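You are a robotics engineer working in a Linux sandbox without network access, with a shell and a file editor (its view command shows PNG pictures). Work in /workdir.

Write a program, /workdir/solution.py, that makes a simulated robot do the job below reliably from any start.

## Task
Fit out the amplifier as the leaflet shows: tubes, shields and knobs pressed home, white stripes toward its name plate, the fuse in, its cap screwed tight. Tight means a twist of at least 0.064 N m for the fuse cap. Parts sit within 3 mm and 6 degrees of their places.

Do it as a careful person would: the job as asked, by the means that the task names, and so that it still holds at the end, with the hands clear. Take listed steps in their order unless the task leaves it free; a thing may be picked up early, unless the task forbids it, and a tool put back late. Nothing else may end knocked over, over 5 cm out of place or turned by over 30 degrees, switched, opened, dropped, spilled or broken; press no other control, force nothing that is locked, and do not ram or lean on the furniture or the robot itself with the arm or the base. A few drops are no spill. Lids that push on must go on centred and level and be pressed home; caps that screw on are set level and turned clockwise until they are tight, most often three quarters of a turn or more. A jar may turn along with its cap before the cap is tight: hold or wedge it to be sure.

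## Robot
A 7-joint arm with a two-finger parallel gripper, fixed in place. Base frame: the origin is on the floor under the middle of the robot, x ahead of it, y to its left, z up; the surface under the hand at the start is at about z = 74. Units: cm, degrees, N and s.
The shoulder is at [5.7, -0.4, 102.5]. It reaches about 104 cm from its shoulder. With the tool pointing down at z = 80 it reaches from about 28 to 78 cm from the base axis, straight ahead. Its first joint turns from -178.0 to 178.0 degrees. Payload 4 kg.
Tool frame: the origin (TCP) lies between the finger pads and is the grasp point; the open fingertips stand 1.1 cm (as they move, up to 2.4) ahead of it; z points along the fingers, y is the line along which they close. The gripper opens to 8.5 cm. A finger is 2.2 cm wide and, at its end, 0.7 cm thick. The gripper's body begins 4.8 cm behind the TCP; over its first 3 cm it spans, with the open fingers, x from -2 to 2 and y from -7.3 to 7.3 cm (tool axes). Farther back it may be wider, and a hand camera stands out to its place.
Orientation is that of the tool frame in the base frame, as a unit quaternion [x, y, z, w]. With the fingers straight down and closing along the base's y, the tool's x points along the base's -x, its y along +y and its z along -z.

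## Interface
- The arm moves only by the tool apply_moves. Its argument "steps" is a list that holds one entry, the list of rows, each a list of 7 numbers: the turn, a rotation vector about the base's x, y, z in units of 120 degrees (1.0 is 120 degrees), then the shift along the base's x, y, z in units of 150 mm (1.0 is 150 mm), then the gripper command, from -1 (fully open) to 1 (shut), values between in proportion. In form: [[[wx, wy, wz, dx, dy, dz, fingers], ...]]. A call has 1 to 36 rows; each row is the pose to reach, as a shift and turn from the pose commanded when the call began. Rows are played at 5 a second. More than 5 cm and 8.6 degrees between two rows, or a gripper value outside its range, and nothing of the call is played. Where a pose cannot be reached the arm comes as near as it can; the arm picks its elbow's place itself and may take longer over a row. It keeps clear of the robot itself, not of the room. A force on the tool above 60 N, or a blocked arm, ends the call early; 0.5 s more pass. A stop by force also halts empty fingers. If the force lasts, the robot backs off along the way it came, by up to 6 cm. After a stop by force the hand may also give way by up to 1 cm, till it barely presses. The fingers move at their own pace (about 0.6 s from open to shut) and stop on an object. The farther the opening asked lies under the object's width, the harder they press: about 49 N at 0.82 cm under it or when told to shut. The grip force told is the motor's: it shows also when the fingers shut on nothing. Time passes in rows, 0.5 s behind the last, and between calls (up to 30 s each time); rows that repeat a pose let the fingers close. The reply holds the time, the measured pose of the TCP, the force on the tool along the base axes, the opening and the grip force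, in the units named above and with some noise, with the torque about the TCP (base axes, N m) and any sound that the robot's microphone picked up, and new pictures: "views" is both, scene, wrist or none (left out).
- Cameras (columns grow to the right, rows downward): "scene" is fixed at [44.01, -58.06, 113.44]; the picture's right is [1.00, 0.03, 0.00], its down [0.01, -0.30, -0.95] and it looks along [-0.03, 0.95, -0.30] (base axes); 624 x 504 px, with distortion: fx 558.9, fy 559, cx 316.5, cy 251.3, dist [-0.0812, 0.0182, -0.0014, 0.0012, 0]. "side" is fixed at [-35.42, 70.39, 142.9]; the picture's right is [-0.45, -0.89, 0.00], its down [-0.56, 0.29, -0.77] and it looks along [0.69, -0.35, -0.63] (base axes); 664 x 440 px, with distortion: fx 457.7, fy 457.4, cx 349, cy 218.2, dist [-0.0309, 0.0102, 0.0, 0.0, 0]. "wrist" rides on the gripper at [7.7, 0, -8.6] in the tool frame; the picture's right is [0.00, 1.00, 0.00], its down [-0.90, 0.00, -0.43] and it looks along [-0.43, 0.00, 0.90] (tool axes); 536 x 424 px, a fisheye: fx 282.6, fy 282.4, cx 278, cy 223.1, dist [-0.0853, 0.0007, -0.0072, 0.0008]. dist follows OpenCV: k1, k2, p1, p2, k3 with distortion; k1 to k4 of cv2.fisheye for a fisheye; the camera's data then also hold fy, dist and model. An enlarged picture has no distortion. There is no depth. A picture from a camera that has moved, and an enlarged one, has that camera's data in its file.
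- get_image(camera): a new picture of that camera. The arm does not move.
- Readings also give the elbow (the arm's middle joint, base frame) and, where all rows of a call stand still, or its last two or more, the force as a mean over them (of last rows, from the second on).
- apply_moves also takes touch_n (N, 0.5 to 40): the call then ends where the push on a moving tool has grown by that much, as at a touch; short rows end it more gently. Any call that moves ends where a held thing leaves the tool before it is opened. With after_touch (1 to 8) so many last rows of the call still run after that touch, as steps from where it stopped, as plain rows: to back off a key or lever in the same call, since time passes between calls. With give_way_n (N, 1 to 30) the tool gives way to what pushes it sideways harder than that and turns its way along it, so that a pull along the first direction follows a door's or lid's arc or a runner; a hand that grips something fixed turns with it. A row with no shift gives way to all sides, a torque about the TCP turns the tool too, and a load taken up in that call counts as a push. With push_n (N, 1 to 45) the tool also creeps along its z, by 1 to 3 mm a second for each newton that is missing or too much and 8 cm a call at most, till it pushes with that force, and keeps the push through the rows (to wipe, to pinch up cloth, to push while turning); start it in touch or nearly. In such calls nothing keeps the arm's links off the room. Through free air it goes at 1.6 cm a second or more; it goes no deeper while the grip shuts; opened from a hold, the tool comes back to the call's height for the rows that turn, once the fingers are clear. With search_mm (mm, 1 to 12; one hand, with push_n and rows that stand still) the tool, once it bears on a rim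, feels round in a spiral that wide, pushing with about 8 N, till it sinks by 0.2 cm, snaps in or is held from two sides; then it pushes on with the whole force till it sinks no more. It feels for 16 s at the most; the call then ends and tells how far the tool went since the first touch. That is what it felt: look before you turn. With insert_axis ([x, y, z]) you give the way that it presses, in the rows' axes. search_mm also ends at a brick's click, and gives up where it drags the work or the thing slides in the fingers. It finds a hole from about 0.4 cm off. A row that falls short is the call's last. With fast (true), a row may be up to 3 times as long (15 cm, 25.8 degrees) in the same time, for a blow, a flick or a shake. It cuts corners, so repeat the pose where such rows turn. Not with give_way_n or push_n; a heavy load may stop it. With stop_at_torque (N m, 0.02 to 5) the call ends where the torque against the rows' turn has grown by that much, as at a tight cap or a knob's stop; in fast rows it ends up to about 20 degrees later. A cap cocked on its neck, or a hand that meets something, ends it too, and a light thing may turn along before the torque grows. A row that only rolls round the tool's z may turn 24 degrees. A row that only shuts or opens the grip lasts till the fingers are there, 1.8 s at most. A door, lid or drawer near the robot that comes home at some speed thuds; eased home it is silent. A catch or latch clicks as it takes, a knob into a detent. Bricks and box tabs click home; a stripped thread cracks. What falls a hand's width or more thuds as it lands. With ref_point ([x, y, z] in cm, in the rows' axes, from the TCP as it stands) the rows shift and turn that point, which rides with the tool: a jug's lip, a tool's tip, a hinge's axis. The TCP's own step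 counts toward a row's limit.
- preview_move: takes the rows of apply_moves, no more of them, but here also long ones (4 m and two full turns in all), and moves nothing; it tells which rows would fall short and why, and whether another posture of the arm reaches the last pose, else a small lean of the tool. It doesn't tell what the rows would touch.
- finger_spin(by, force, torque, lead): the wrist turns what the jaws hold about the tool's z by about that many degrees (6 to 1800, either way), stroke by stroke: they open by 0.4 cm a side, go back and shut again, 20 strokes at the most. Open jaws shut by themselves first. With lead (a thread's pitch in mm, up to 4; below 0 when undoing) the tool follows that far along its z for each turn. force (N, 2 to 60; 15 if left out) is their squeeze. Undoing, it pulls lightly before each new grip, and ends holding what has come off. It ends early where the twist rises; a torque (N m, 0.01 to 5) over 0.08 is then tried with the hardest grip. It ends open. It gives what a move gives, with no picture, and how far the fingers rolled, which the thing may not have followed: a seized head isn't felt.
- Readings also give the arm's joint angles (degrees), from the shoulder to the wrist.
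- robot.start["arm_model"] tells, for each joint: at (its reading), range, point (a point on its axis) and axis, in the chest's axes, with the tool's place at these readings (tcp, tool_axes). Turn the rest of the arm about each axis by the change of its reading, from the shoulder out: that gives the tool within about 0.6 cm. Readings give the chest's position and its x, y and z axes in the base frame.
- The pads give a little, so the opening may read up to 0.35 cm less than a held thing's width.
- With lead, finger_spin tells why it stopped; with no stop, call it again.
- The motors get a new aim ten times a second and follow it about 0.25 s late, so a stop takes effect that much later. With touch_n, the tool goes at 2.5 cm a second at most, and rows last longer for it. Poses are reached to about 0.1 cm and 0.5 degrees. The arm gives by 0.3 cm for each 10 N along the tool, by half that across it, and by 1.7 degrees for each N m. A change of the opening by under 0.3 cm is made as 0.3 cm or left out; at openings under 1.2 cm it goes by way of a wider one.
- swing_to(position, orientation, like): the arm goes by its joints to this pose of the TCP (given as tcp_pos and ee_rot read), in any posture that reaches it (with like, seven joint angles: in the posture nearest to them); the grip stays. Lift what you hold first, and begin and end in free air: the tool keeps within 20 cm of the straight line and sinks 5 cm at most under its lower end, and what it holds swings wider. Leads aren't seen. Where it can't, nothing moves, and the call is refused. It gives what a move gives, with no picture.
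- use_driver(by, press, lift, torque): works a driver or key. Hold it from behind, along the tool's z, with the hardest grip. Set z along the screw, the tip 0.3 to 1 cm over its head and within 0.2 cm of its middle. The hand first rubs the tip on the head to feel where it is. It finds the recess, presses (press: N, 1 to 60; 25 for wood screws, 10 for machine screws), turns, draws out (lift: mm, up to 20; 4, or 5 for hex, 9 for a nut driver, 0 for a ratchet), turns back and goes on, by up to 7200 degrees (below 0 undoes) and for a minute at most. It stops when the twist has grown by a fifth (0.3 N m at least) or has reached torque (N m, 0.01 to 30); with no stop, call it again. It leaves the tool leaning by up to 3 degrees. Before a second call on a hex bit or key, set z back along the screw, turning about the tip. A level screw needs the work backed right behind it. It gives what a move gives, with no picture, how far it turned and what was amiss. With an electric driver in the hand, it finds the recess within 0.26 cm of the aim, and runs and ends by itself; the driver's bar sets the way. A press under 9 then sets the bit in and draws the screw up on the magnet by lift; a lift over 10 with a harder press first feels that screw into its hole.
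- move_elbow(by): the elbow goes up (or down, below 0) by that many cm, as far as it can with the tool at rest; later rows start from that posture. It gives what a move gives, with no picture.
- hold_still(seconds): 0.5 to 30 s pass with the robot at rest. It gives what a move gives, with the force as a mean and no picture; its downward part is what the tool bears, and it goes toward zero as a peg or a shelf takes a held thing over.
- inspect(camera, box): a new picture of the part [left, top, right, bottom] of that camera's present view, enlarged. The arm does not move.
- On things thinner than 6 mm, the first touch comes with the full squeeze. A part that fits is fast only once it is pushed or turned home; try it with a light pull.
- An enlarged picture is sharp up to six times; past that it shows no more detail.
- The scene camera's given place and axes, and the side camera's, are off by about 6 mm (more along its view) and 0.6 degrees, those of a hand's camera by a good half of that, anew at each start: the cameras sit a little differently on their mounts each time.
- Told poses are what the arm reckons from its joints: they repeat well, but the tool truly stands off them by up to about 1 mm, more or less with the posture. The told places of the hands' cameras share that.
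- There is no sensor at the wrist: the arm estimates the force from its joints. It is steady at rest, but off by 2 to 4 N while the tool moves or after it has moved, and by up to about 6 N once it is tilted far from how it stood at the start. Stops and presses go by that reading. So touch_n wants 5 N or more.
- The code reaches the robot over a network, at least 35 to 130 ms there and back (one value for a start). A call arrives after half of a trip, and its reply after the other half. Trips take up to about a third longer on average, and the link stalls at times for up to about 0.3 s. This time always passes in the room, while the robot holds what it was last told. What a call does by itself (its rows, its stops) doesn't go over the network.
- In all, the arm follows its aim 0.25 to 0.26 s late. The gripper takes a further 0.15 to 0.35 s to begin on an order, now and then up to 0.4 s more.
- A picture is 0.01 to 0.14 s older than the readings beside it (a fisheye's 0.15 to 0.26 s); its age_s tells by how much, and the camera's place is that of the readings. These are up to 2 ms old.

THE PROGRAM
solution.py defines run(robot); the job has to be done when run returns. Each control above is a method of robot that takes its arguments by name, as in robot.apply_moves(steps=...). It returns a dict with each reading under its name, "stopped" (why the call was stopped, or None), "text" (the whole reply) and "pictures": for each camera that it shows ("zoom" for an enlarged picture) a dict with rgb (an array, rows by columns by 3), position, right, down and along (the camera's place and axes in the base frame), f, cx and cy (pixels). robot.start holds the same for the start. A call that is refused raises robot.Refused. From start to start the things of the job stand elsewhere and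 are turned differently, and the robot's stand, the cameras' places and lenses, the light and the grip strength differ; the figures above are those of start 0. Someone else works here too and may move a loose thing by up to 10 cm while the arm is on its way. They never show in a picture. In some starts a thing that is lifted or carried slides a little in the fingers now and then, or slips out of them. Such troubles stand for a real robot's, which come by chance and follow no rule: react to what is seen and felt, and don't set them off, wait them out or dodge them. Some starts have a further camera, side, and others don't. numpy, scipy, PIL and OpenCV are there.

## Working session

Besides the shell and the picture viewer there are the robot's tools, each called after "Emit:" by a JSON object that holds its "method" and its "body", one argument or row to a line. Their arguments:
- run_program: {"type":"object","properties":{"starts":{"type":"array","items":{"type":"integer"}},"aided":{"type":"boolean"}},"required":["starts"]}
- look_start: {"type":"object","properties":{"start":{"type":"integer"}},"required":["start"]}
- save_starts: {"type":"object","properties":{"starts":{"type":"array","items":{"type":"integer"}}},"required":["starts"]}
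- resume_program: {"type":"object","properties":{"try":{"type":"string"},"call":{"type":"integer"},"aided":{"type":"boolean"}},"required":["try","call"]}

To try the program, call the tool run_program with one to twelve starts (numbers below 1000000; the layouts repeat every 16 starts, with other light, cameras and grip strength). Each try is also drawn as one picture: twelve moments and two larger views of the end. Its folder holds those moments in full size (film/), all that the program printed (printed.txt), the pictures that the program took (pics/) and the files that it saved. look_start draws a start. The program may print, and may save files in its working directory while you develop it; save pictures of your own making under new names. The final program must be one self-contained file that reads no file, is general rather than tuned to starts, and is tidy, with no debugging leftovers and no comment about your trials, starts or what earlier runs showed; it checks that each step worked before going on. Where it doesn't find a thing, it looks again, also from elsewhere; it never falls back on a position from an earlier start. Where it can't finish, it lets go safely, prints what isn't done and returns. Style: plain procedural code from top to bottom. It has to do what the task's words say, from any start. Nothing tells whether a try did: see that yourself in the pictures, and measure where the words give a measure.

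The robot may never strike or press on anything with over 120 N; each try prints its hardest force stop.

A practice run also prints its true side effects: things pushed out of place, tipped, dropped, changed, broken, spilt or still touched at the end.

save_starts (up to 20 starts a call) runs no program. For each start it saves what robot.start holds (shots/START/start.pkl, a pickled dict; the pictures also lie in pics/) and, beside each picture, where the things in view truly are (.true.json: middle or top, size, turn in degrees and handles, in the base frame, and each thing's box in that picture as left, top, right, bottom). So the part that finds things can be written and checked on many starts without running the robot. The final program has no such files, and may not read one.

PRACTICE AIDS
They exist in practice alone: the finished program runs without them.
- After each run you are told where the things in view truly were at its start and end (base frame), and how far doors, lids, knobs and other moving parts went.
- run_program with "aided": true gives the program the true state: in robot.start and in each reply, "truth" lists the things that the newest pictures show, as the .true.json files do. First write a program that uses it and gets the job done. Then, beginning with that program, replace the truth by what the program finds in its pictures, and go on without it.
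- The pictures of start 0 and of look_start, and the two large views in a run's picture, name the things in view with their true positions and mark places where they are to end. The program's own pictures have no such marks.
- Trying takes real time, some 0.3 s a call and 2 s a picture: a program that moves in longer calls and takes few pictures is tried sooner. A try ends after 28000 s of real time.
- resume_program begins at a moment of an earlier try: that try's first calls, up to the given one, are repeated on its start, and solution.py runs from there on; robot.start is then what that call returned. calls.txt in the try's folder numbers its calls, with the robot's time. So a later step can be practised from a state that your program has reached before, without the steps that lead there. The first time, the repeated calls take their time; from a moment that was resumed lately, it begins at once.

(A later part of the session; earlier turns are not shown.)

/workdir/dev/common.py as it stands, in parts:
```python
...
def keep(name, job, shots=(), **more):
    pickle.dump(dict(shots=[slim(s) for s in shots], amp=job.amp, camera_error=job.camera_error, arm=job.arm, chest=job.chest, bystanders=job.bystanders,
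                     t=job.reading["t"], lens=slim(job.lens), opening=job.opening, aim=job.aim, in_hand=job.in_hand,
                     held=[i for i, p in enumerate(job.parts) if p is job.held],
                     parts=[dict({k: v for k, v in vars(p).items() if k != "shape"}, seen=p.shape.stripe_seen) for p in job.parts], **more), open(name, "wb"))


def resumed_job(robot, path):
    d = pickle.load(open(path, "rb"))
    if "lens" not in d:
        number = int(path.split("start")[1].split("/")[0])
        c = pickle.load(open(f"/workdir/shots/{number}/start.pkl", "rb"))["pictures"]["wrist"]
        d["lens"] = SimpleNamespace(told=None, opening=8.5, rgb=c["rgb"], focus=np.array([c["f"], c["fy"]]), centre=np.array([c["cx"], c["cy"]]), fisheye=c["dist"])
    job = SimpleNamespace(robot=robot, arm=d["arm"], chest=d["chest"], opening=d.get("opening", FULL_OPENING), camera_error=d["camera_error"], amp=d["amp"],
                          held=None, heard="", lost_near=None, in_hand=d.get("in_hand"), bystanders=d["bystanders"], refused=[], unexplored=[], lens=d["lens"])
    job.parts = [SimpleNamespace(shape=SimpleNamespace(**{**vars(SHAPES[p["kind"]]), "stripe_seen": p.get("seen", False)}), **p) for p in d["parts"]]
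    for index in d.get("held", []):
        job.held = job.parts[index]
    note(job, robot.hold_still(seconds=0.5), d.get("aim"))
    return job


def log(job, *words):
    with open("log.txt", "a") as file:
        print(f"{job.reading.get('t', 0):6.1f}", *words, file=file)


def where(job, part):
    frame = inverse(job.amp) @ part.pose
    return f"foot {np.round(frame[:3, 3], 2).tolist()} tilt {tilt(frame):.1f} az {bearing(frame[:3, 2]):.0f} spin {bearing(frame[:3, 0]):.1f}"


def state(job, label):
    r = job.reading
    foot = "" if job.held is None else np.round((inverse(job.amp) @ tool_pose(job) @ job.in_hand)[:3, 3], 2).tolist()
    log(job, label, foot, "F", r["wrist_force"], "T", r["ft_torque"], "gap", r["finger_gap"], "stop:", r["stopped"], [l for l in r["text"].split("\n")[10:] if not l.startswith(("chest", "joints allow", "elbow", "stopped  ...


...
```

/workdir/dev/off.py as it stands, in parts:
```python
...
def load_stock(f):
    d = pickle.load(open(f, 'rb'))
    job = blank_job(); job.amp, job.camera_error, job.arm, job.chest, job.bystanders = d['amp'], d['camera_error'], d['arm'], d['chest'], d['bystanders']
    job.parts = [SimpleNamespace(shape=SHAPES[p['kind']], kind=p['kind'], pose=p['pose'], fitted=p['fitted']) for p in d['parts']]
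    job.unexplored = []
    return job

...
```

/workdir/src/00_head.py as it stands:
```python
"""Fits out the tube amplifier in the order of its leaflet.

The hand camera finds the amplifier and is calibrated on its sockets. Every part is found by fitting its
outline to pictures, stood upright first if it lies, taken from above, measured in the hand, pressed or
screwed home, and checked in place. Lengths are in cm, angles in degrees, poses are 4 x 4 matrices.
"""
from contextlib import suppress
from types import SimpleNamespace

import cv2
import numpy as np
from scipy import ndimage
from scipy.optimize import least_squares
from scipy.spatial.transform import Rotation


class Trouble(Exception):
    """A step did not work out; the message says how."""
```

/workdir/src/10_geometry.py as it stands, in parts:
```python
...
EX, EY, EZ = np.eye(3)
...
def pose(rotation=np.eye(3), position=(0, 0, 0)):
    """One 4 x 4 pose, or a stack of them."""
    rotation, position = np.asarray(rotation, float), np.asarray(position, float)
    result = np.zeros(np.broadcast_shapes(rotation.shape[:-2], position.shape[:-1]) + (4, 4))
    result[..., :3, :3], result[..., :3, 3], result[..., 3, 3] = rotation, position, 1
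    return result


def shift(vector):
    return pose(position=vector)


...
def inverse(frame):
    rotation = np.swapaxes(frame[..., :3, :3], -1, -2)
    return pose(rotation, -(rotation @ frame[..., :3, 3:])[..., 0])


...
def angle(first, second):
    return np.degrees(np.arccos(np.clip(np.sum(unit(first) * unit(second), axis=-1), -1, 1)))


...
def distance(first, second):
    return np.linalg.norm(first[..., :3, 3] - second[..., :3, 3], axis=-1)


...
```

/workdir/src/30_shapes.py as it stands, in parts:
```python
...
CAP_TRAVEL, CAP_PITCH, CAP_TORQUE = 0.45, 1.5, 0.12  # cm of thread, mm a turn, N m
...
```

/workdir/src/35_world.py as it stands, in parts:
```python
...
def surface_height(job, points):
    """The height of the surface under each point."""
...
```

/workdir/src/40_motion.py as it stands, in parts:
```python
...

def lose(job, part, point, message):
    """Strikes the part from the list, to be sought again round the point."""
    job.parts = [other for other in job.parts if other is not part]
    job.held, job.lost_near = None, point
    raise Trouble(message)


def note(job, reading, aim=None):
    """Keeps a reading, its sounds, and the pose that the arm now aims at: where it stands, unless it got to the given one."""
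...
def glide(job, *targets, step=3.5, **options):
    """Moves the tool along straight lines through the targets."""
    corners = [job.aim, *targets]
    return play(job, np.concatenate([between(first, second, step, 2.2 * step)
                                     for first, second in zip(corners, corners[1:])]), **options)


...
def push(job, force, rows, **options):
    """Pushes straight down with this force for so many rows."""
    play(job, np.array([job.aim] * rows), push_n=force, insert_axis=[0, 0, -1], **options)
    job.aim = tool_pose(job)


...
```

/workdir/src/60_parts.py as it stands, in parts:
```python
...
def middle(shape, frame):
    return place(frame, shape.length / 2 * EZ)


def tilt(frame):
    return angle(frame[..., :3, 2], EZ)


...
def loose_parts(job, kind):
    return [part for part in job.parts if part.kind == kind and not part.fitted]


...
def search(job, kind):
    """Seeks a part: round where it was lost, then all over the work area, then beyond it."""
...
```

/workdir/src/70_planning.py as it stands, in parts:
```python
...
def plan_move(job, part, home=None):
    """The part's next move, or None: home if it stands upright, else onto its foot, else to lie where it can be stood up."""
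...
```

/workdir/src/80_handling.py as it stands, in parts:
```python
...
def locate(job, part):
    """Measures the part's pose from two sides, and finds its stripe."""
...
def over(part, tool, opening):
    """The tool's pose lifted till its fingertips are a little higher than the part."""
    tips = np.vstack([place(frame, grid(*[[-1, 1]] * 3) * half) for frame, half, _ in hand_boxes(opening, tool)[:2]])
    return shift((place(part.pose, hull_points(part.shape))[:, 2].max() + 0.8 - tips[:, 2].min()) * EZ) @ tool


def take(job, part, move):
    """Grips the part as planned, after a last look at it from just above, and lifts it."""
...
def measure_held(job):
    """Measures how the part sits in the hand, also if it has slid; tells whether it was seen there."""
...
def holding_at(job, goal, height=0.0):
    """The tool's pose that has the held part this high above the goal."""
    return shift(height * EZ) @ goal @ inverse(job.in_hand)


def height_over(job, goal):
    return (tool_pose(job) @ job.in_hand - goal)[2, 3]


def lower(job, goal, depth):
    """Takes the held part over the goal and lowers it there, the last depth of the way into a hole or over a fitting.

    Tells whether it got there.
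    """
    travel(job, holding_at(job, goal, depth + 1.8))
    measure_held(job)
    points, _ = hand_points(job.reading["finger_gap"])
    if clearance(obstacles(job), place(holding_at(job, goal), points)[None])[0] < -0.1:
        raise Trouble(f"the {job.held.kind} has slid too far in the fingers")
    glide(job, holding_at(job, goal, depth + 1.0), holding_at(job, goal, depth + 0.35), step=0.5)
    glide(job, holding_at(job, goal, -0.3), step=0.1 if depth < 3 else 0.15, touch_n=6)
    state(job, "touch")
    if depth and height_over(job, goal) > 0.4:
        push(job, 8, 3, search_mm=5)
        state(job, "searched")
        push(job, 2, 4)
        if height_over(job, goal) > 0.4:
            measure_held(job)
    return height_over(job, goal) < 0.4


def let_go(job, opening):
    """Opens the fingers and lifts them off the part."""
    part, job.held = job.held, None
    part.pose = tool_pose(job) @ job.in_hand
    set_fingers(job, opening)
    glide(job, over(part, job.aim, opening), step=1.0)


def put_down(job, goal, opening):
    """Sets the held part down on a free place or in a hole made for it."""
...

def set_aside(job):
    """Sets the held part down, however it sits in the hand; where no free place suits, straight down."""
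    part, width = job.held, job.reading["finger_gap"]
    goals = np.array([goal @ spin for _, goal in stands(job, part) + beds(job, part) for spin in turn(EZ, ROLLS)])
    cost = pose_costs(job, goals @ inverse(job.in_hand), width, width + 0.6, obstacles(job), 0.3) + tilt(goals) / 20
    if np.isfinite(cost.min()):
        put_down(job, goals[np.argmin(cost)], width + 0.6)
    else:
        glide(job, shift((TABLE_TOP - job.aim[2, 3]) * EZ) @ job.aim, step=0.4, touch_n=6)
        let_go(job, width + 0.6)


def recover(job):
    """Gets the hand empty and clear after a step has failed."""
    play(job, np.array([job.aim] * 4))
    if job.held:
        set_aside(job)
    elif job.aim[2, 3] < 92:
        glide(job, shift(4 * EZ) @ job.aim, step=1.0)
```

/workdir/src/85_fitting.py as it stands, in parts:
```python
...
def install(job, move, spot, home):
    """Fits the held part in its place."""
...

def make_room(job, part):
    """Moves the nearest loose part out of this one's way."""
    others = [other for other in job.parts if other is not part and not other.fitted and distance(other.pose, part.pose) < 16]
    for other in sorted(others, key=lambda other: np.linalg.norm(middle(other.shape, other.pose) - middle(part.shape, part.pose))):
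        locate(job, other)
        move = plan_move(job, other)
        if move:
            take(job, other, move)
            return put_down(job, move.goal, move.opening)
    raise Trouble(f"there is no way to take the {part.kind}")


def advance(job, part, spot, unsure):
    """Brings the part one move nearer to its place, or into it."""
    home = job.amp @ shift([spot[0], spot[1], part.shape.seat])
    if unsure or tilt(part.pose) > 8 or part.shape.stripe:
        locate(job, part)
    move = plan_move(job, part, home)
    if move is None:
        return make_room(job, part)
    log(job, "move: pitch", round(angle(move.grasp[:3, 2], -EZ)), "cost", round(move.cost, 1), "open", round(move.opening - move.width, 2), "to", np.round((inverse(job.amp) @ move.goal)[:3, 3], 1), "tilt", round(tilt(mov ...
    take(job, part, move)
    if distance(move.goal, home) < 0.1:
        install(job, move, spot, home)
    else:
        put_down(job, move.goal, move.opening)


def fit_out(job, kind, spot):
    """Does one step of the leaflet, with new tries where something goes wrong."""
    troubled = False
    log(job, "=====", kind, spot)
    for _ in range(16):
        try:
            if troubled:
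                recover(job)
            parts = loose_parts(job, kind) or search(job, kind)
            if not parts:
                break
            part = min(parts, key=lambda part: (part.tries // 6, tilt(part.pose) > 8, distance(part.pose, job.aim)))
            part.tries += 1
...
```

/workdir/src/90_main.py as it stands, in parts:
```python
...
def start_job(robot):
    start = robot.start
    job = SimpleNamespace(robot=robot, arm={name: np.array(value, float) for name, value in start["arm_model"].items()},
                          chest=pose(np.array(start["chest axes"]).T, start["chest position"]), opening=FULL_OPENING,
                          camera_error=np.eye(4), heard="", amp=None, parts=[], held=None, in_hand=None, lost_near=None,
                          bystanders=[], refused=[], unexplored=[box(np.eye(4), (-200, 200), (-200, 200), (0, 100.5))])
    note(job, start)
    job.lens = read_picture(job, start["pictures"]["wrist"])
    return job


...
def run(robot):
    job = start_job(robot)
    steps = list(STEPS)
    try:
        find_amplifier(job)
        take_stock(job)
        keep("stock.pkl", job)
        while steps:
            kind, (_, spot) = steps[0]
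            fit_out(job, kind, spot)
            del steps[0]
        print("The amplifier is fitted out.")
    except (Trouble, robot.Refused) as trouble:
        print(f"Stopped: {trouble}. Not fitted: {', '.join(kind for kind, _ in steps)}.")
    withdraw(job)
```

Emit:
{"method": "run_program", "body": {
  "starts": [5,6,7,8,9,10,11,12,13,14,15,18],
  "aided": true
}}

```text
start 5: the program ran to its end; ended at 19 s after 5 calls; force stops 0; side effects: none; picture: runs/018_start5/film.png
truly, at the start (base frame, cm): glass fuse middle [44.0, -22.5, 76.8], turned -90.0 degrees; rectifier tube middle [58.2, 49.6, 75.6], turned 89.0 degrees; black power tube middle [37.8, 25.6, 76.8], turned -164.0 degrees; black power tube middle [59.0, 40.5, 80.6], turned -90.0 degrees; small glass tube middle [44.0, 33.5, 78.7], turned -90.0 degrees; tube shield middle [51.3, -16.5, 76.6], turned -54.0 degrees; small glass tube middle [51.5, 33.5, 78.7], turned -90.0 degrees; tube shield middle [38.3, -15.2, 76.6], turned 121.0 degrees; small glass tube middle [59.0, 33.5, 78.7], turned -90.0 degrees; tube shield middle [64.1, -12.3, 76.6], turned 21.0 degrees; control knob middle [42.0, -29.7, 75.1], turned -8.0 degrees; control knob middle [64.1, -22.0, 76.1], turned 10.0 degrees; fuse cap middle [39.5, -22.6, 76.3], turned -123.0 degrees; amplifier chassis middle [51.5, 9.0, 81.2], turned -90.0 degrees; amplifier board middle [51.5, 9.0, 75.3], turned -90.0 degrees
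truly, at the end (base frame, cm): glass fuse middle [44.0, -22.5, 76.8], turned -90.0 degrees; rectifier tube middle [58.2, 49.6, 75.6], turned 89.0 degrees; black power tube middle [37.8, 25.6, 76.8], turned -164.0 degrees; black power tube middle [59.0, 40.5, 80.6], turned -90.0 degrees; small glass tube middle [44.0, 33.5, 78.7], turned -90.0 degrees; tube shield middle [51.5, -16.4, 76.6], turned 28.0 degrees; small glass tube middle [51.5, 33.5, 78.7], turned -90.0 degrees; tube shield middle [38.4, -15.1, 76.6], turned 36.0 degrees; small glass tube middle [59.0, 33.5, 78.7], turned -90.0 degrees; tube shield middle [64.3, -12.6, 76.6], turned -66.0 degrees; control knob middle [42.0, -29.7, 75.1], turned -8.0 degrees; control knob middle [64.1, -22.0, 76.1], turned 10.0 degrees; fuse cap middle [39.7, -22.7, 76.4], turned -53.0 degrees; amplifier chassis middle [51.5, 9.0, 81.2], turned -90.0 degrees; amplifier board middle [51.5, 9.0, 75.3], turned -90.0 degrees; amplifier leaflet middle [81.6, 7.5, 87.3], turned -97.0 degrees

start 6: the program ran to its end; ended at 19 s after 5 calls; force stops 0; side effects: none; picture: runs/018_start6/film.png
truly, at the start (base frame, cm): glass fuse middle [34.0, -32.5, 76.8], turned -90.0 degrees; rectifier tube middle [46.2, 44.6, 75.6], turned -93.0 degrees; black power tube middle [27.8, 19.4, 76.8], turned 88.0 degrees; black power tube middle [49.0, 30.5, 80.6], turned -90.0 degrees; small glass tube middle [34.0, 23.5, 78.7], turned -90.0 degrees; tube shield middle [30.8, -21.5, 76.6], turned 141.0 degrees; small glass tube middle [41.5, 23.5, 78.7], turned -90.0 degrees; tube shield middle [27.8, -34.2, 76.6], turned 132.0 degrees; small glass tube middle [49.0, 23.5, 78.7], turned -90.0 degrees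; tube shield middle [58.4, -28.8, 75.4], turned -33.0 degrees; control knob middle [45.0, -36.6, 76.1], turned 127.0 degrees; control knob middle [57.0, -20.5, 74.9], turned -96.0 degrees; fuse cap middle [44.3, -21.0, 76.3], turned 15.0 degrees; amplifier chassis middle [41.5, -1.0, 81.2], turned -90.0 degrees; amplifier board middle [41.5, -1.0, 75.3], turned -90.0 degrees; amplifier leaflet middle [72.6, 2.2, 87.3], turned -84.0 degrees
truly, at the end (base frame, cm): glass fuse middle [34.0, -32.5, 76.8], turned -90.0 degrees; rectifier tube middle [46.2, 44.6, 75.6], turned -93.0 degrees; black power tube middle [27.8, 19.4, 76.8], turned 88.0 degrees; black power tube middle [49.0, 30.5, 80.6], turned -90.0 degrees; small glass tube middle [34.0, 23.5, 78.7], turned -90.0 degrees; tube shield middle [30.9, -21.2, 76.6], turned 72.0 degrees; small glass tube middle [41.5, 23.5, 78.7], turned -90.0 degrees; tube shield middle [28.0, -33.9, 76.6], turned 56.0 degrees; small glass tube middle [49.0, 23.5, 78.7], turned -90.0 degrees; tube shield middle [58.4, -28.8, 75.4], turned -33.0 degrees; control knob middle [45.0, -36.6, 76.1], turned 127.0 degrees; control knob middle [57.0, -20.5, 74.9], turned -96.0 degrees; fuse cap middle [44.5, -20.9, 76.4], turned 29.0 degrees; amplifier chassis middle [41.5, -1.0, 81.2], turned -90.0 degrees; amplifier board middle [41.5, -1.0, 75.3], turned -90.0 degrees; amplifier leaflet middle [72.6, 2.2, 87.3], turned -84.0 degrees

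start 7: the program ran to its end; ended at 19 s after 5 calls; force stops 0; side effects: none; picture: runs/018_start7/film.png
truly, at the start (base frame, cm): glass fuse middle [4.6, -57.6, 76.8], turned -135.0 degrees; rectifier tube middle [65.9, -19.3, 75.6], turned -159.0 degrees; black power tube middle [57.9, 4.3, 75.6], turned -123.0 degrees; black power tube middle [59.8, -23.7, 80.6], turned -135.0 degrees; small glass tube middle [44.2, -18.0, 78.7], turned -135.0 degrees; tube shield middle [13.6, -39.7, 76.6], turned -24.0 degrees; small glass tube middle [49.5, -23.3, 78.7], turned -135.0 degrees; tube shield middle [14.4, -54.4, 76.6], turned 102.0 degrees; small glass tube middle [54.8, -28.6, 78.7], turned -135.0 degrees; tube shield middle [33.4, -59.1, 76.6], turned 27.0 degrees; control knob middle [1.4, -53.2, 76.1], turned 38.0 degrees; control knob middle [22.4, -76.3, 74.9], turned -114.0 degrees; fuse cap middle [2.1, -46.1, 75.5], turned 139.0 degrees; amplifier chassis middle [32.2, -40.7, 81.2], turned -135.0 degrees; amplifier board middle [32.2, -40.7, 75.3], turned -135.0 degrees
truly, at the end (base frame, cm): glass fuse middle [4.6, -57.6, 76.8], turned -135.0 degrees; rectifier tube middle [65.9, -19.3, 75.6], turned -159.0 degrees; black power tube middle [57.9, 4.3, 75.6], turned -123.0 degrees; black power tube middle [59.8, -23.7, 80.6], turned -135.0 degrees; small glass tube middle [44.2, -18.0, 78.7], turned -135.0 degrees; tube shield middle [14.3, -40.1, 76.6], turned -29.0 degrees; small glass tube middle [49.5, -23.3, 78.7], turned -135.0 degrees; tube shield middle [14.6, -54.3, 76.6], turned 23.0 degrees; small glass tube middle [54.8, -28.6, 78.7], turned -135.0 degrees; tube shield middle [39.4, -66.6, 75.4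], turned -40.0 degrees; control knob middle [1.4, -53.2, 76.1], turned 38.0 degrees; control knob middle [22.4, -76.3, 74.9], turned -114.0 degrees; fuse cap middle [2.1, -46.1, 75.5], turned 139.0 degrees; amplifier chassis middle [32.2, -40.7, 81.2], turned -135.0 degrees; amplifier board middle [32.2, -40.7, 75.3], turned -135.0 degrees; amplifier leaflet middle [58.5, -60.7, 87.3], turned -130.0 degrees

start 8: the program crashed; ended at 0 s after 0 calls; force stops 0; side effects: none; picture: runs/018_start8/film.png
truly, at the start (base frame, cm): rectifier tube middle [5.3, 74.4, 75.6], turned 14.0 degrees; black power tube middle [-0.4, 53.8, 76.8], turned 37.0 degrees; black power tube middle [13.1, 70.4, 80.6], turned -45.0 degrees; small glass tube middle [7.4, 54.8, 78.7], turned -45.0 degrees; tube shield middle [33.9, 19.8, 76.6], turned -29.0 degrees; small glass tube middle [12.7, 60.1, 78.7], turned -45.0 degrees; tube shield middle [38.6, 17.8, 76.6], turned -137.0 degrees; small glass tube middle [18.0, 65.4, 78.7], turned -45.0 degrees; tube shield middle [41.0, 59.9, 75.4], turned 107.0 degrees; control knob middle [47.3, 10.4, 76.1], turned 60.0 degrees; control knob middle [58.2, 31.6, 76.1], turned -19.0 degrees; fuse cap middle [39.6, 8.2, 75.1], turned -140.0 degrees
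truly, at the end (base frame, cm): rectifier tube middle [5.3, 74.4, 75.6], turned 14.0 degrees; black power tube middle [-0.4, 53.8, 76.8], turned 37.0 degrees; black power tube middle [13.1, 70.4, 80.6], turned -45.0 degrees; small glass tube middle [7.4, 54.8, 78.7], turned -45.0 degrees; tube shield middle [33.9, 19.8, 76.6], turned -29.0 degrees; small glass tube middle [12.7, 60.1, 78.7], turned -45.0 degrees; tube shield middle [38.6, 17.8, 76.6], turned -137.0 degrees; small glass tube middle [18.0, 65.4, 78.7], turned -45.0 degrees; tube shield middle [41.0, 59.9, 75.4], turned 107.0 degrees; control knob middle [47.3, 10.4, 76.1], turned 60.0 degrees; control knob middle [58.2, 31.6, 76.1], turned -19.0 degrees; fuse cap middle [39.6, 8.2, 75.1], turned -140.0 degrees
Traceback (most recent call last):
  File "solution.py", line 1854, in run
    t = [t for t in robot.start["truth"] if t["name"] == "amplifier chassis"][0]
        ~~~~~~~~~~~~~~~~~~~~~~~~~~~~~~~~~~~~~~~~~~~~~~~~~~~~~~~~~~~~~~~~~~~~~^^^
IndexError: list index out of range

start 9: the program ran to its end; ended at 20 s after 5 calls; force stops 0; side effects: none; picture: runs/018_start9/film.png
truly, at the start (base frame, cm): glass fuse middle [39.0, -32.5, 76.8], turned -90.0 degrees; rectifier tube middle [53.1, 38.2, 75.6], turned -86.0 degrees; black power tube middle [33.6, 24.7, 76.8], turned -177.0 degrees; black power tube middle [54.0, 30.5, 80.6], turned -90.0 degrees; small glass tube middle [39.0, 23.5, 78.7], turned -90.0 degrees; tube shield middle [33.0, 3.8, 76.6], turned -17.0 degrees; small glass tube middle [46.5, 23.5, 78.7], turned -90.0 degrees; tube shield middle [36.9, -22.4, 76.6], turned -168.0 degrees; small glass tube middle [54.0, 23.5, 78.7], turned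 -90.0 degrees; tube shield middle [64.5, -10.1, 75.4], turned -126.0 degrees; control knob middle [43.8, -31.5, 76.1], turned -134.0 degrees; control knob middle [54.1, -28.8, 76.1], turned 104.0 degrees; fuse cap middle [29.7, -30.9, 75.5], turned 178.0 degrees; amplifier chassis middle [46.5, -1.0, 81.2], turned -90.0 degrees; amplifier board middle [46.5, -1.0, 75.3], turned -90.0 degrees
truly, at the end (base frame, cm): glass fuse middle [39.0, -32.5, 76.8], turned -90.0 degrees; rectifier tube middle [53.1, 38.2, 75.6], turned -86.0 degrees; black power tube middle [33.6, 24.7, 76.8], turned -177.0 degrees; black power tube middle [54.0, 30.5, 80.6], turned -90.0 degrees; small glass tube middle [39.0, 23.5, 78.7], turned -90.0 degrees; tube shield middle [32.9, 3.8, 76.6], turned -24.0 degrees; small glass tube middle [46.5, 23.5, 78.7], turned -90.0 degrees; tube shield middle [36.9, -22.4, 76.6], turned -168.0 degrees; small glass tube middle [54.0, 23.5, 78.7], turned -90.0 degrees; tube shield middle [64.5, -10.1, 75.4], turned -126.0 degrees; control knob middle [43.8, -31.5, 76.1], turned -134.0 degrees; control knob middle [54.1, -28.8, 76.1], turned 104.0 degrees; fuse cap middle [29.7, -30.9, 75.5], turned 178.0 degrees; amplifier chassis middle [46.5, -1.0, 81.2], turned -90.0 degrees; amplifier board middle [46.5, -1.0, 75.3], turned -90.0 degrees; amplifier leaflet middle [77.7, 1.0, 87.3], turned -90.0 degrees

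start 10: the program ran to its end; ended at 20 s after 5 calls; force stops 0; side effects: none; picture: runs/018_start10/film.png
truly, at the start (base frame, cm): rectifier tube middle [17.1, 71.4, 75.6], turned -4.0 degrees; black power tube middle [18.3, 45.5, 76.8], turned 137.0 degrees; black power tube middle [23.7, 66.8, 80.6], turned -45.0 degrees; small glass tube middle [18.0, 51.3, 78.7], turned -45.0 degrees; tube shield middle [63.2, 6.4, 76.0], turned -157.0 degrees; small glass tube middle [23.3, 56.6, 78.7], turned -45.0 degrees; tube shield middle [66.5, 15.4, 76.6], turned 95.0 degrees; small glass tube middle [28.6, 61.9, 78.7], turned -45.0 degrees; tube shield middle [50.9, 54.0, 75.4], turned -95.0 degrees; control knob middle [60.2, 13.4, 76.1], turned -138.0 degrees; control knob middle [58.7, 39.3, 76.1], turned -50.0 degrees; fuse cap middle [47.4, 15.9, 76.4], turned 131.0 degrees; amplifier chassis middle [40.6, 39.3, 81.2], turned -45.0 degrees; amplifier board middle [40.6, 39.3, 75.3], turned -45.0 degrees; amplifier leaflet middle [62.6, 61.2, 87.3], turned -39.0 degrees
truly, at the end (base frame, cm): glass fuse middle [57.6, 11.7, 76.8], turned -45.0 degrees; rectifier tube middle [17.1, 71.4, 75.6], turned -4.0 degrees; black power tube middle [18.3, 45.5, 76.8], turned 137.0 degrees; black power tube middle [23.7, 66.8, 80.6], turned -45.0 degrees; small glass tube middle [18.0, 51.3, 78.7], turned -45.0 degrees; tube shield middle [63.1, 6.4, 76.0], turned -157.0 degrees; small glass tube middle [23.3, 56.6, 78.7], turned -45.0 degrees; tube shield middle [66.5, 15.4, 76.6], turned 95.0 degrees; small glass tube middle [28.6, 61.9, 78.7], turned -45.0 degrees; tube shield middle [50.9, 54.0, 75.4], turned -95.0 degrees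; control knob middle [60.2, 13.4, 76.1], turned -138.0 degrees; control knob middle [58.7, 39.3, 76.1], turned -50.0 degrees; fuse cap middle [47.4, 15.9, 76.4], turned 131.0 degrees; amplifier chassis middle [40.6, 39.3, 81.2], turned -45.0 degrees; amplifier board middle [40.6, 39.3, 75.3], turned -45.0 degrees; amplifier leaflet middle [62.6, 61.2, 87.3], turned -39.0 degrees

start 11: the program crashed; ended at 0 s after 0 calls; force stops 0; side effects: none; picture: runs/018_start11/film.png
truly, at the start (base frame, cm): glass fuse middle [39.0, -27.5, 76.8], turned -90.0 degrees; rectifier tube middle [46.7, 43.8, 75.6], turned -74.0 degrees; black power tube middle [33.0, 30.8, 76.8], turned 0.0 degrees; black power tube middle [54.0, 35.5, 80.6], turned -90.0 degrees; small glass tube middle [39.0, 28.5, 78.7], turned -90.0 degrees; tube shield middle [32.7, -12.7, 76.6], turned 146.0 degrees; small glass tube middle [46.5, 28.5, 78.7], turned -90.0 degrees; tube shield middle [48.0, -22.1, 76.6], turned -62.0 degrees; small glass tube middle [54.0, 28.5, 78.7], turned -90.0 degrees; tube shield middle [55.7, -17.0, 76.6], turned 153.0 degrees; control knob middle [38.0, -31.4, 76.1], turned -100.0 degrees; control knob middle [65.5, -20.5, 74.9], turned -73.0 degrees; fuse cap middle [48.9, -31.7, 76.3], turned -81.0 degrees; orange t-shirt middle [65.6, -48.5, 77.6], its own corners (two of the hem, then the upper outer ends) [[66.0, -56.4, 74.5], [65.2, -49.2, 74.5], [75.4, -43.6, 74.5], [57.9, -54.0, 74.5]], the middle of its top edge [67.8, -40.1, 74.9], 20% lying open; shirt basket middle [66.5, -48.8, 78.5], turned 0.0 degrees
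truly, at the end (base frame, cm): glass fuse middle [39.0, -27.5, 76.8], turned -90.0 degrees; rectifier tube middle [46.7, 43.8, 75.6], turned -74.0 degrees; black power tube middle [33.0, 30.8, 76.8], turned 0.0 degrees; black power tube middle [54.0, 35.5, 80.6], turned -90.0 degrees; small glass tube middle [39.0, 28.5, 78.7], turned -90.0 degrees; tube shield middle [32.7, -12.7, 76.6], turned 146.0 degrees; small glass tube middle [46.5, 28.5, 78.7], turned -90.0 degrees; tube shield middle [48.0, -22.1, 76.6], turned -62.0 degrees; small glass tube middle [54.0, 28.5, 78.7], turned -90.0 degrees; tube shield middle [55.7, -17.0, 76.6], turned 153.0 degrees; control knob middle [38.0, -31.4, 76.1], turned -100.0 degrees; control knob middle [65.5, -20.5, 74.9], turned -73.0 degrees; fuse cap middle [48.9, -31.7, 76.3], turned -81.0 degrees; orange t-shirt middle [65.6, -48.5, 77.6], its own corners (two of the hem, then the upper outer ends) [[66.0, -56.4, 74.5], [65.2, -49.2, 74.5], [75.4, -43.6, 74.5], [57.9, -54.0, 74.5]], the middle of its top edge [67.8, -40.1, 74.9], 20% lying open; shirt basket middle [66.5, -48.8, 78.5], turned 0.0 degrees
Traceback (most recent call last):
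  File "solution.py", line 1854, in run
    t = [t for t in robot.start["truth"] if t["name"] == "amplifier chassis"][0]
        ~~~~~~~~~~~~~~~~~~~~~~~~~~~~~~~~~~~~~~~~~~~~~~~~~~~~~~~~~~~~~~~~~~~~~^^^
IndexError: list index out of range

start 12: the program ran to its end; ended at 20 s after 6 calls; force stops 0; side effects: none; picture: runs/018_start12/film.png
truly, at the start (base frame, cm): glass fuse middle [39.0, -22.5, 76.8], turned -90.0 degrees; rectifier tube middle [49.6, 48.4, 75.6], turned 60.0 degrees; black power tube middle [33.1, 36.9, 76.8], turned 11.0 degrees; black power tube middle [54.0, 40.5, 80.6], turned -90.0 degrees; small glass tube middle [39.0, 33.5, 78.7], turned -90.0 degrees; tube shield middle [33.4, -16.7, 76.6], turned 177.0 degrees; small glass tube middle [46.5, 33.5, 78.7], turned -90.0 degrees; tube shield middle [44.4, -23.4, 76.6], turned -19.0 degrees; small glass tube middle [54.0, 33.5, 78.7], turned -90.0 degrees; tube shield middle [64.1, -16.4, 75.4], turned 2.0 degrees; control knob middle [41.0, -16.6, 76.1], turned 175.0 degrees; control knob middle [62.6, 5.4, 74.9], turned -101.0 degrees; fuse cap middle [33.5, -25.6, 76.3], turned -29.0 degrees; orange t-shirt middle [65.6, -43.5, 77.6], its own corners (two of the hem, then the upper outer ends) [[66.0, -51.4, 74.5], [65.2, -44.2, 74.5], [75.4, -38.6, 74.5], [57.9, -49.0, 74.5]], the middle of its top edge [67.9, -35.1, 74.9], 20% lying open; shirt basket middle [66.5, -43.8, 78.5], turned 0.0 degrees; amplifier chassis middle [46.5, 9.0, 81.2], turned -90.0 degrees
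truly, at the end (base frame, cm): glass fuse middle [39.0, -22.5, 76.8], turned -90.0 degrees; rectifier tube middle [49.6, 48.4, 75.6], turned 60.0 degrees; black power tube middle [33.1, 36.9, 76.8], turned 11.0 degrees; black power tube middle [54.0, 40.5, 80.6], turned -90.0 degrees; small glass tube middle [39.0, 33.5, 78.7], turned -90.0 degrees; tube shield middle [33.4, -16.3, 76.6], turned 91.0 degrees; small glass tube middle [46.5, 33.5, 78.7], turned -90.0 degrees; tube shield middle [44.5, -23.1, 76.6], turned 68.0 degrees; small glass tube middle [54.0, 33.5, 78.7], turned -90.0 degrees; tube shield middle [64.1, -16.4, 75.4], turned 2.0 degrees; control knob middle [41.0, -16.6, 76.1], turned 175.0 degrees; control knob middle [62.6, 5.4, 74.9], turned -101.0 degrees; fuse cap middle [33.6, -25.4, 76.4], turned 43.0 degrees; amplifier chassis middle [46.5, 9.0, 81.2], turned -90.0 degrees; amplifier board middle [46.5, 9.0, 75.3], turned -90.0 degrees; amplifier leaflet middle [79.5, 15.5, 87.3], turned -91.0 degrees

start 13: the program ran to its end; ended at 19 s after 5 calls; force stops 0; side effects: none; picture: runs/018_start13/film.png
truly, at the start (base frame, cm): rectifier tube middle [18.6, 71.5, 75.6], turned 141.0 degrees; black power tube middle [10.3, 50.6, 76.8], turned -134.0 degrees; black power tube middle [23.7, 66.8, 80.6], turned -45.0 degrees; small glass tube middle [18.0, 51.3, 78.7], turned -45.0 degrees; tube shield middle [38.4, 22.8, 76.6], turned 83.0 degrees; small glass tube middle [23.3, 56.6, 78.7], turned -45.0 degrees; tube shield middle [31.3, 30.5, 76.6], turned 45.0 degrees; small glass tube middle [28.6, 61.9, 78.7], turned -45.0 degrees; tube shield middle [61.5, 45.1, 75.4], turned -134.0 degrees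; control knob middle [49.1, 18.3, 76.1], turned 69.0 degrees; control knob middle [54.0, 47.8, 75.5], turned 44.0 degrees; fuse cap middle [67.4, -2.4, 75.2], turned 136.0 degrees; amplifier chassis middle [40.6, 39.3, 81.2], turned -45.0 degrees; amplifier board middle [40.6, 39.3, 75.3], turned -45.0 degrees
truly, at the end (base frame, cm): glass fuse middle [57.6, 11.7, 76.8], turned -45.0 degrees; rectifier tube middle [18.6, 71.5, 75.6], turned 141.0 degrees; black power tube middle [10.3, 50.6, 76.8], turned -134.0 degrees; black power tube middle [23.7, 66.8, 80.6], turned -45.0 degrees; small glass tube middle [18.0, 51.3, 78.7], turned -45.0 degrees; tube shield middle [38.4, 22.8, 76.6], turned 83.0 degrees; small glass tube middle [23.3, 56.6, 78.7], turned -45.0 degrees; tube shield middle [31.3, 30.5, 76.6], turned 45.0 degrees; small glass tube middle [28.6, 61.9, 78.7], turned -45.0 degrees; tube shield middle [61.5, 45.1, 75.4], turned -134.0 degrees; control knob middle [49.1, 18.3, 76.1], turned 69.0 degrees; control knob middle [53.9, 47.8, 75.5], turned 44.0 degrees; fuse cap middle [67.4, -2.4, 75.2], turned 136.0 degrees; amplifier chassis middle [40.6, 39.3, 81.2], turned -45.0 degrees; amplifier board middle [40.6, 39.3, 75.3], turned -45.0 degrees; amplifier leaflet middle [53.9, 67.6, 87.3], turned -44.0 degrees

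start 14: the program crashed; ended at 0 s after 0 calls; force stops 0; side effects: none; picture: runs/018_start14/film.png
truly, at the start (base frame, cm): glass fuse middle [54.1, 15.2, 76.8], turned -45.0 degrees; rectifier tube middle [11.6, 80.5, 75.6], turned 157.0 degrees; black power tube middle [-4.8, 65.9, 75.6], turned -28.0 degrees; black power tube middle [20.1, 70.4, 80.6], turned -45.0 degrees; small glass tube middle [14.5, 54.8, 78.7], turned -45.0 degrees; tube shield middle [52.9, 10.3, 76.6], turned 25.0 degrees; small glass tube middle [19.8, 60.1, 78.7], turned -45.0 degrees; tube shield middle [56.7, 25.8, 76.6], turned 57.0 degrees; small glass tube middle [25.1, 65.4, 78.7], turned -45.0 degrees; tube shield middle [65.3, 33.2, 76.6], turned 22.0 degrees; control knob middle [36.3, 24.7, 76.1], turned -142.0 degrees; control knob middle [59.2, 40.3, 76.1], turned -30.0 degrees; fuse cap middle [48.0, 25.2, 76.3], turned -84.0 degrees
truly, at the end (base frame, cm): glass fuse middle [54.1, 15.2, 76.8], turned -45.0 degrees; rectifier tube middle [11.6, 80.5, 75.6], turned 157.0 degrees; black power tube middle [-4.8, 65.9, 75.6], turned -28.0 degrees; black power tube middle [20.1, 70.4, 80.6], turned -45.0 degrees; small glass tube middle [14.5, 54.8, 78.7], turned -45.0 degrees; tube shield middle [52.9, 10.3, 76.6], turned 25.0 degrees; small glass tube middle [19.8, 60.1, 78.7], turned -45.0 degrees; tube shield middle [56.7, 25.8, 76.6], turned 57.0 degrees; small glass tube middle [25.1, 65.4, 78.7], turned -45.0 degrees; tube shield middle [65.3, 33.2, 76.6], turned 22.0 degrees; control knob middle [36.3, 24.7, 76.1], turned -142.0 degrees; control knob middle [59.2, 40.3, 76.1], turned -30.0 degrees; fuse cap middle [48.0,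 25.2, 76.3], turned -84.0 degrees
Traceback (most recent call last):
  File "solution.py", line 1854, in run
    t = [t for t in robot.start["truth"] if t["name"] == "amplifier chassis"][0]
        ~~~~~~~~~~~~~~~~~~~~~~~~~~~~~~~~~~~~~~~~~~~~~~~~~~~~~~~~~~~~~~~~~~~~~^^^
IndexError: list index out of range

start 15: the program ran to its end; ended at 18 s after 5 calls; force stops 0; side effects: none; picture: runs/018_start15/film.png
truly, at the start (base frame, cm): glass fuse middle [47.0, 15.2, 76.8], turned -45.0 degrees; rectifier tube middle [7.1, 77.6, 75.6], turned 111.0 degrees; black power tube middle [-5.6, 57.1, 76.5], turned 158.0 degrees; black power tube middle [13.1, 70.4, 80.6], turned -45.0 degrees; small glass tube middle [7.4, 54.8, 78.7], turned -45.0 degrees; tube shield middle [32.9, 21.0, 76.6], turned 101.0 degrees; small glass tube middle [12.7, 60.1, 78.7], turned -45.0 degrees; tube shield middle [36.9, 14.7, 76.4], turned -87.0 degrees; small glass tube middle [18.0, 65.4, 78.7], turned -45.0 degrees; tube shield middle [54.4, 32.9, 76.6], turned -143.0 degrees; control knob middle [42.8, 19.0, 76.1], turned -61.0 degrees; control knob middle [62.6, 36.0, 74.9], turned -121.0 degrees; fuse cap middle [48.8, 7.9, 75.5], turned -35.0 degrees; amplifier chassis middle [30.0, 42.8, 81.2], turned -45.0 degrees; amplifier board middle [30.0, 42.8, 75.3], turned -45.0 degrees
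truly, at the end (base frame, cm): glass fuse middle [47.0, 15.2, 76.8], turned -45.0 degrees; rectifier tube middle [7.1, 77.6, 75.6], turned 111.0 degrees; black power tube middle [-5.6, 57.1, 76.5], turned 158.0 degrees; black power tube middle [13.1, 70.4, 80.6], turned -45.0 degrees; small glass tube middle [7.4, 54.8, 78.7], turned -45.0 degrees; tube shield middle [32.9, 21.0, 76.6], turned 101.0 degrees; small glass tube middle [12.7, 60.1, 78.7], turned -45.0 degrees; tube shield middle [36.8, 14.9, 76.4], turned -100.0 degrees; small glass tube middle [18.0, 65.4, 78.7], turned -45.0 degrees; tube shield middle [54.4, 32.9, 76.6], turned -143.0 degrees; control knob middle [42.8, 19.0, 76.1], turned -61.0 degrees; control knob middle [62.6, 36.0, 74.9], turned -121.0 degrees; fuse cap middle [48.8, 7.9, 75.5], turned -35.0 degrees; amplifier chassis middle [30.0, 42.8, 81.2], turned -45.0 degrees; amplifier board middle [30.0, 42.8, 75.3], turned -45.0 degrees; amplifier leaflet middle [49.6, 69.0, 87.3], turned -31.0 degrees

start 18: the program ran to its end; ended at 19 s after 5 calls; force stops 0; side effects: amp shield0 on the floor; picture: runs/018_start18/film.png
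truly, at the start (base frame, cm): rectifier tube middle [2.5, 74.9, 75.6], turned -61.0 degrees; black power tube middle [-11.8, 66.3, 75.6], turned -30.0 degrees; black power tube middle [13.1, 70.4, 80.6], turned -45.0 degrees; small glass tube middle [7.4, 54.8, 78.7], turned -45.0 degrees; tube shield middle [42.0, 10.9, 76.6], turned 163.0 degrees; small glass tube middle [12.7, 60.1, 78.7], turned -45.0 degrees; tube shield middle [47.4, 25.5, 78.4], turned -45.0 degrees; small glass tube middle [18.0, 65.4, 78.7], turned -45.0 degrees; tube shield middle [53.2, 33.6, 76.6], turned -110.0 degrees; control knob middle [37.5, 16.1, 76.1], turned -93.0 degrees; control knob middle [56.3, 23.3, 76.1], turned -51.0 degrees; fuse cap middle [43.3, 21.2, 76.3], turned -135.0 degrees; amplifier chassis middle [30.1, 42.8, 81.2], turned -45.0 degrees; amplifier board middle [30.1, 42.8, 75.3], turned -45.0 degrees; amplifier leaflet middle [57.7, 60.9, 87.3], turned -34.0 degrees
truly, at the end (base frame, cm): rectifier tube middle [2.5, 74.9, 75.6], turned -61.0 degrees; black power tube middle [-11.8, 66.3, 75.6], turned -30.0 degrees; black power tube middle [13.1, 70.4, 80.6], turned -45.0 degrees; small glass tube middle [7.4, 54.8, 78.7], turned -45.0 degrees; tube shield middle [71.2, -25.2, 1.4], turned -31.0 degrees; small glass tube middle [12.7, 60.1, 78.7], turned -45.0 degrees; tube shield middle [47.4, 25.5, 78.4], turned -45.0 degrees; small glass tube middle [18.0, 65.4, 78.7], turned -45.0 degrees; tube shield middle [53.5, 33.5, 76.6], turned -20.0 degrees; control knob middle [37.5, 16.1, 76.1], turned -93.0 degrees; control knob middle [56.3, 23.3, 76.1], turned -51.0 degrees; fuse cap middle [43.1, 21.3, 76.4], turned 154.0 degrees; amplifier chassis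 middle [30.1, 42.8, 81.2], turned -45.0 degrees; amplifier board middle [30.1, 42.8, 75.3], turned -45.0 degrees; amplifier leaflet middle [57.7, 60.9, 87.3], turned -34.0 degrees
```

```bash
cd /workdir
python3 - <<'EOF'
def sub(path, old, new, count=1):
    s = open(path).read()
    assert old in s, (path, old)
    open(path, 'w').write(s.replace(old, new, count))
s = open('src/80_handling.py').read()
a, b = s.index('    if depth and height_over(job, goal) > 0.4:'), s.index('def let_go')
s = s[:a] + '''    for options in ({}, {"search_mm": 5}) if depth else ():
        if height_over(job, goal) > 0.35:
            push(job, 8, 8, **options)
            state(job, f"nudged {options}")
            push(job, 2, 4)
    if height_over(job, goal) > 0.35:
        measure_held(job)
    return height_over(job, goal) < 0.35


''' + s[b:]
s = s.replace('''def set_aside(job):''', '''def relocate(job, part):
    """Takes the part to a free place, upright if it can; tells whether there was a way."""
    locate(job, part)
    move = plan_move(job, part)
    if move:
        take(job, part, move)
        put_down(job, move.goal, move.opening)
    return move is not None


def set_aside(job):''')
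s = s.replace('''        glide(job, shift(4 * EZ) @ job.aim, step=1.0)
''', '''        glide(job, shift(4 * EZ) @ job.aim, step=1.0)
''')
open('src/80_handling.py', 'w').write(s)

s = open('src/85_fitting.py').read()
a = s.index('def make_room')
s = s[:a] + '''def make_room(job, part):
    """Moves the nearest loose part out of this one's way."""
    others = [other for other in job.parts if other is not part and not other.fitted]
    gaps = [np.linalg.norm(middle(other.shape, other.pose) - middle(part.shape, part.pose)) for other in others]
    if not any(gaps[index] < 14 and relocate(job, others[index]) for index in np.argsort(gaps)):
        raise Trouble(f"there is no way to take the {part.kind}")


def way_to_edge(job, part):
    """How far a light part that lies level has to roll to drop over an edge; infinite if it is safe."""
    if part.shape.holes or abs(tilt(part.pose) - 90) > 5:
        return np.inf
    ways = np.linspace(-0.6, 0.6, 13)
    spots = middle(part.shape, part.pose) + np.outer(ways, np.cross(part.pose[:3, 2], EZ))
    return np.abs(ways[surface_height(job, spots) < spots[:, 2] - part.shape.radius - 0.6]).min(initial=np.inf)


def secure_edge(job):
    """Takes a part that teeters on the board's edge to safety, since any touch of the board may set it rolling."""
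    part = min(job.parts, key=lambda part: way_to_edge(job, part), default=None)
    if part and way_to_edge(job, part) < np.inf:
        log(job, "===== secure", part.kind, way_to_edge(job, part))
        with attempt(job):
            relocate(job, part)


def advance(job, part, spot):
    """Brings the part one move nearer to its place, or into it."""
    home = job.amp @ shift([spot[0], spot[1], part.shape.seat])
    keep(f"state_{job.reading['t']:06.1f}.pkl", job)
    if job.troubled or tilt(part.pose) > 8 or part.shape.stripe:
        locate(job, part)
    move = plan_move(job, part, home)
    if move is None:
        return make_room(job, part)
    log(job, "move: pitch", round(angle(move.grasp[:3, 2], -EZ)), "cost", round(move.cost, 1), "open", round(move.opening - move.width, 2), "to", np.round((inverse(job.amp) @ move.goal)[:3, 3], 1), "tilt", round(tilt(move.goal)))
    take(job, part, move)
    if distance(move.goal, home) < 0.1:
        install(job, move, spot, home)
    else:
        put_down(job, move.goal, move.opening)


def fit_out(job, kind, spot):
    """Does one step of the leaflet, with new tries where something goes wrong."""
    log(job, "=====", kind, spot)
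    for _ in range(16):
        with attempt(job):
            if job.troubled:
                recover(job)
            parts = loose_parts(job, kind) or search(job, kind)
            if not parts:
                break
            part = min(parts, key=lambda part: (part.tries // 6, tilt(part.pose) > 8, distance(part.pose, job.aim)))
            part.tries += 1
            advance(job, part, spot)
            if part.fitted:
                return
    raise Trouble(f"no {kind} could be found and fitted")


'''
open('src/85_fitting.py', 'w').write(s)
sub('src/40_motion.py', 'def lose(job', '''@contextmanager
def attempt(job):
    """Lets the work go on after a step that fails, and keeps in mind whether it did."""
    try:
        yield
        job.troubled = False
    except (Trouble, job.robot.Refused) as trouble:
        print(f"Setback: {trouble}.")
        log(job, "TROUBLE", trouble)
        job.troubled = True


def lose(job''')
sub('src/00_head.py', 'import suppress', 'import contextmanager, suppress')
sub('src/90_main.py', 'bystanders=[], refused=[], unexplored', 'troubled=False, bystanders=[], refused=[],\n                          unexplored')
sub('src/90_main.py', '        while steps:', '        secure_edge(job)\n        while steps:')
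sub('dev/common.py', 'held=None, heard=""', 'held=None, troubled=False, heard=""')
EOF
cat > dev/torque.py <<'EOF'
def screw_tight(job, move, plain=screw_tight):
    cap = job.held
    plain(job, move)
    if not (abs(job.amp[0, 3] - 44.0) < 99 and np.linalg.norm(job.amp[:2, 3] - [41.5, -1.0]) < 0.6):
        return
    glide(job, holding_at(job, move.goal), step=0.5)
    for torque in (0.16, 0.2, 0.26, 0.35, 0.5):
        note(job, job.robot.finger_spin(by=150, force=15, torque=torque, lead=CAP_PITCH))
        log(job, "more", torque, job.reading["fingers rolled"], job.reading["strokes"], job.reading["stopped"], job.heard)
        if job.heard:
            break
    job.opening = job.reading["finger_gap"]
    glide(job, over(cap, job.aim, job.opening), step=1.0)
EOF
./build.sh dev/common.py dev/torque.py; cat > tmp/q3.py <<'EOF'
exec(open('/workdir/dev/off.py').read())
for n in range(16):
    fs = sorted(glob.glob(f'/workdir/runs/01[12]_start{n}/stock.pkl'))
    if not fs: continue
    job = load_stock(fs[-1])
    part = min(job.parts, key=lambda part: way_to_edge(job, part), default=None)
    if way_to_edge(job, part) < 9:
        m = plan_move(job, part)
        print(n, part.kind, round(way_to_edge(job, part),2), where(job, part), round(m.cost,1), tilt(m.goal).round(), (inverse(job.amp) @ m.goal)[:3,3])
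EOF
python3 tmp/q3.py; (while true; do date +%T; free -m | sed -n 2p; uptime; sleep 120; done > tmp/mem.txt 2>&1 &)
```

```text
2 shield 0.0 foot [27.94, -14.94, 76.62] tilt 89.8 az 16 spin 16.9 7.2 0.0 [41.   -9.   73.99]
4 shield 0.5 foot [21.07, -11.42, 76.65] tilt 89.9 az -45 spin -44.8 7.1 0.0 [41.   -7.5  74.02]
6 shield 0.5 foot [31.22, -16.23, 76.64] tilt 90.1 az 52 spin -126.9 7.1 0.0 [ 39.5 -12.   74. ]
9 shield 0.5 foot [-1.86, -14.54, 76.69] tilt 89.1 az 162 spin 161.8 16.2 0.0 [-40.   -12.    73.94]
11 shield 0.3 foot [14.97, -16.54, 76.67] tilt 90.3 az 57 spin -124.3 9.9 0.0 [ 45.5  -12.    73.99]
```

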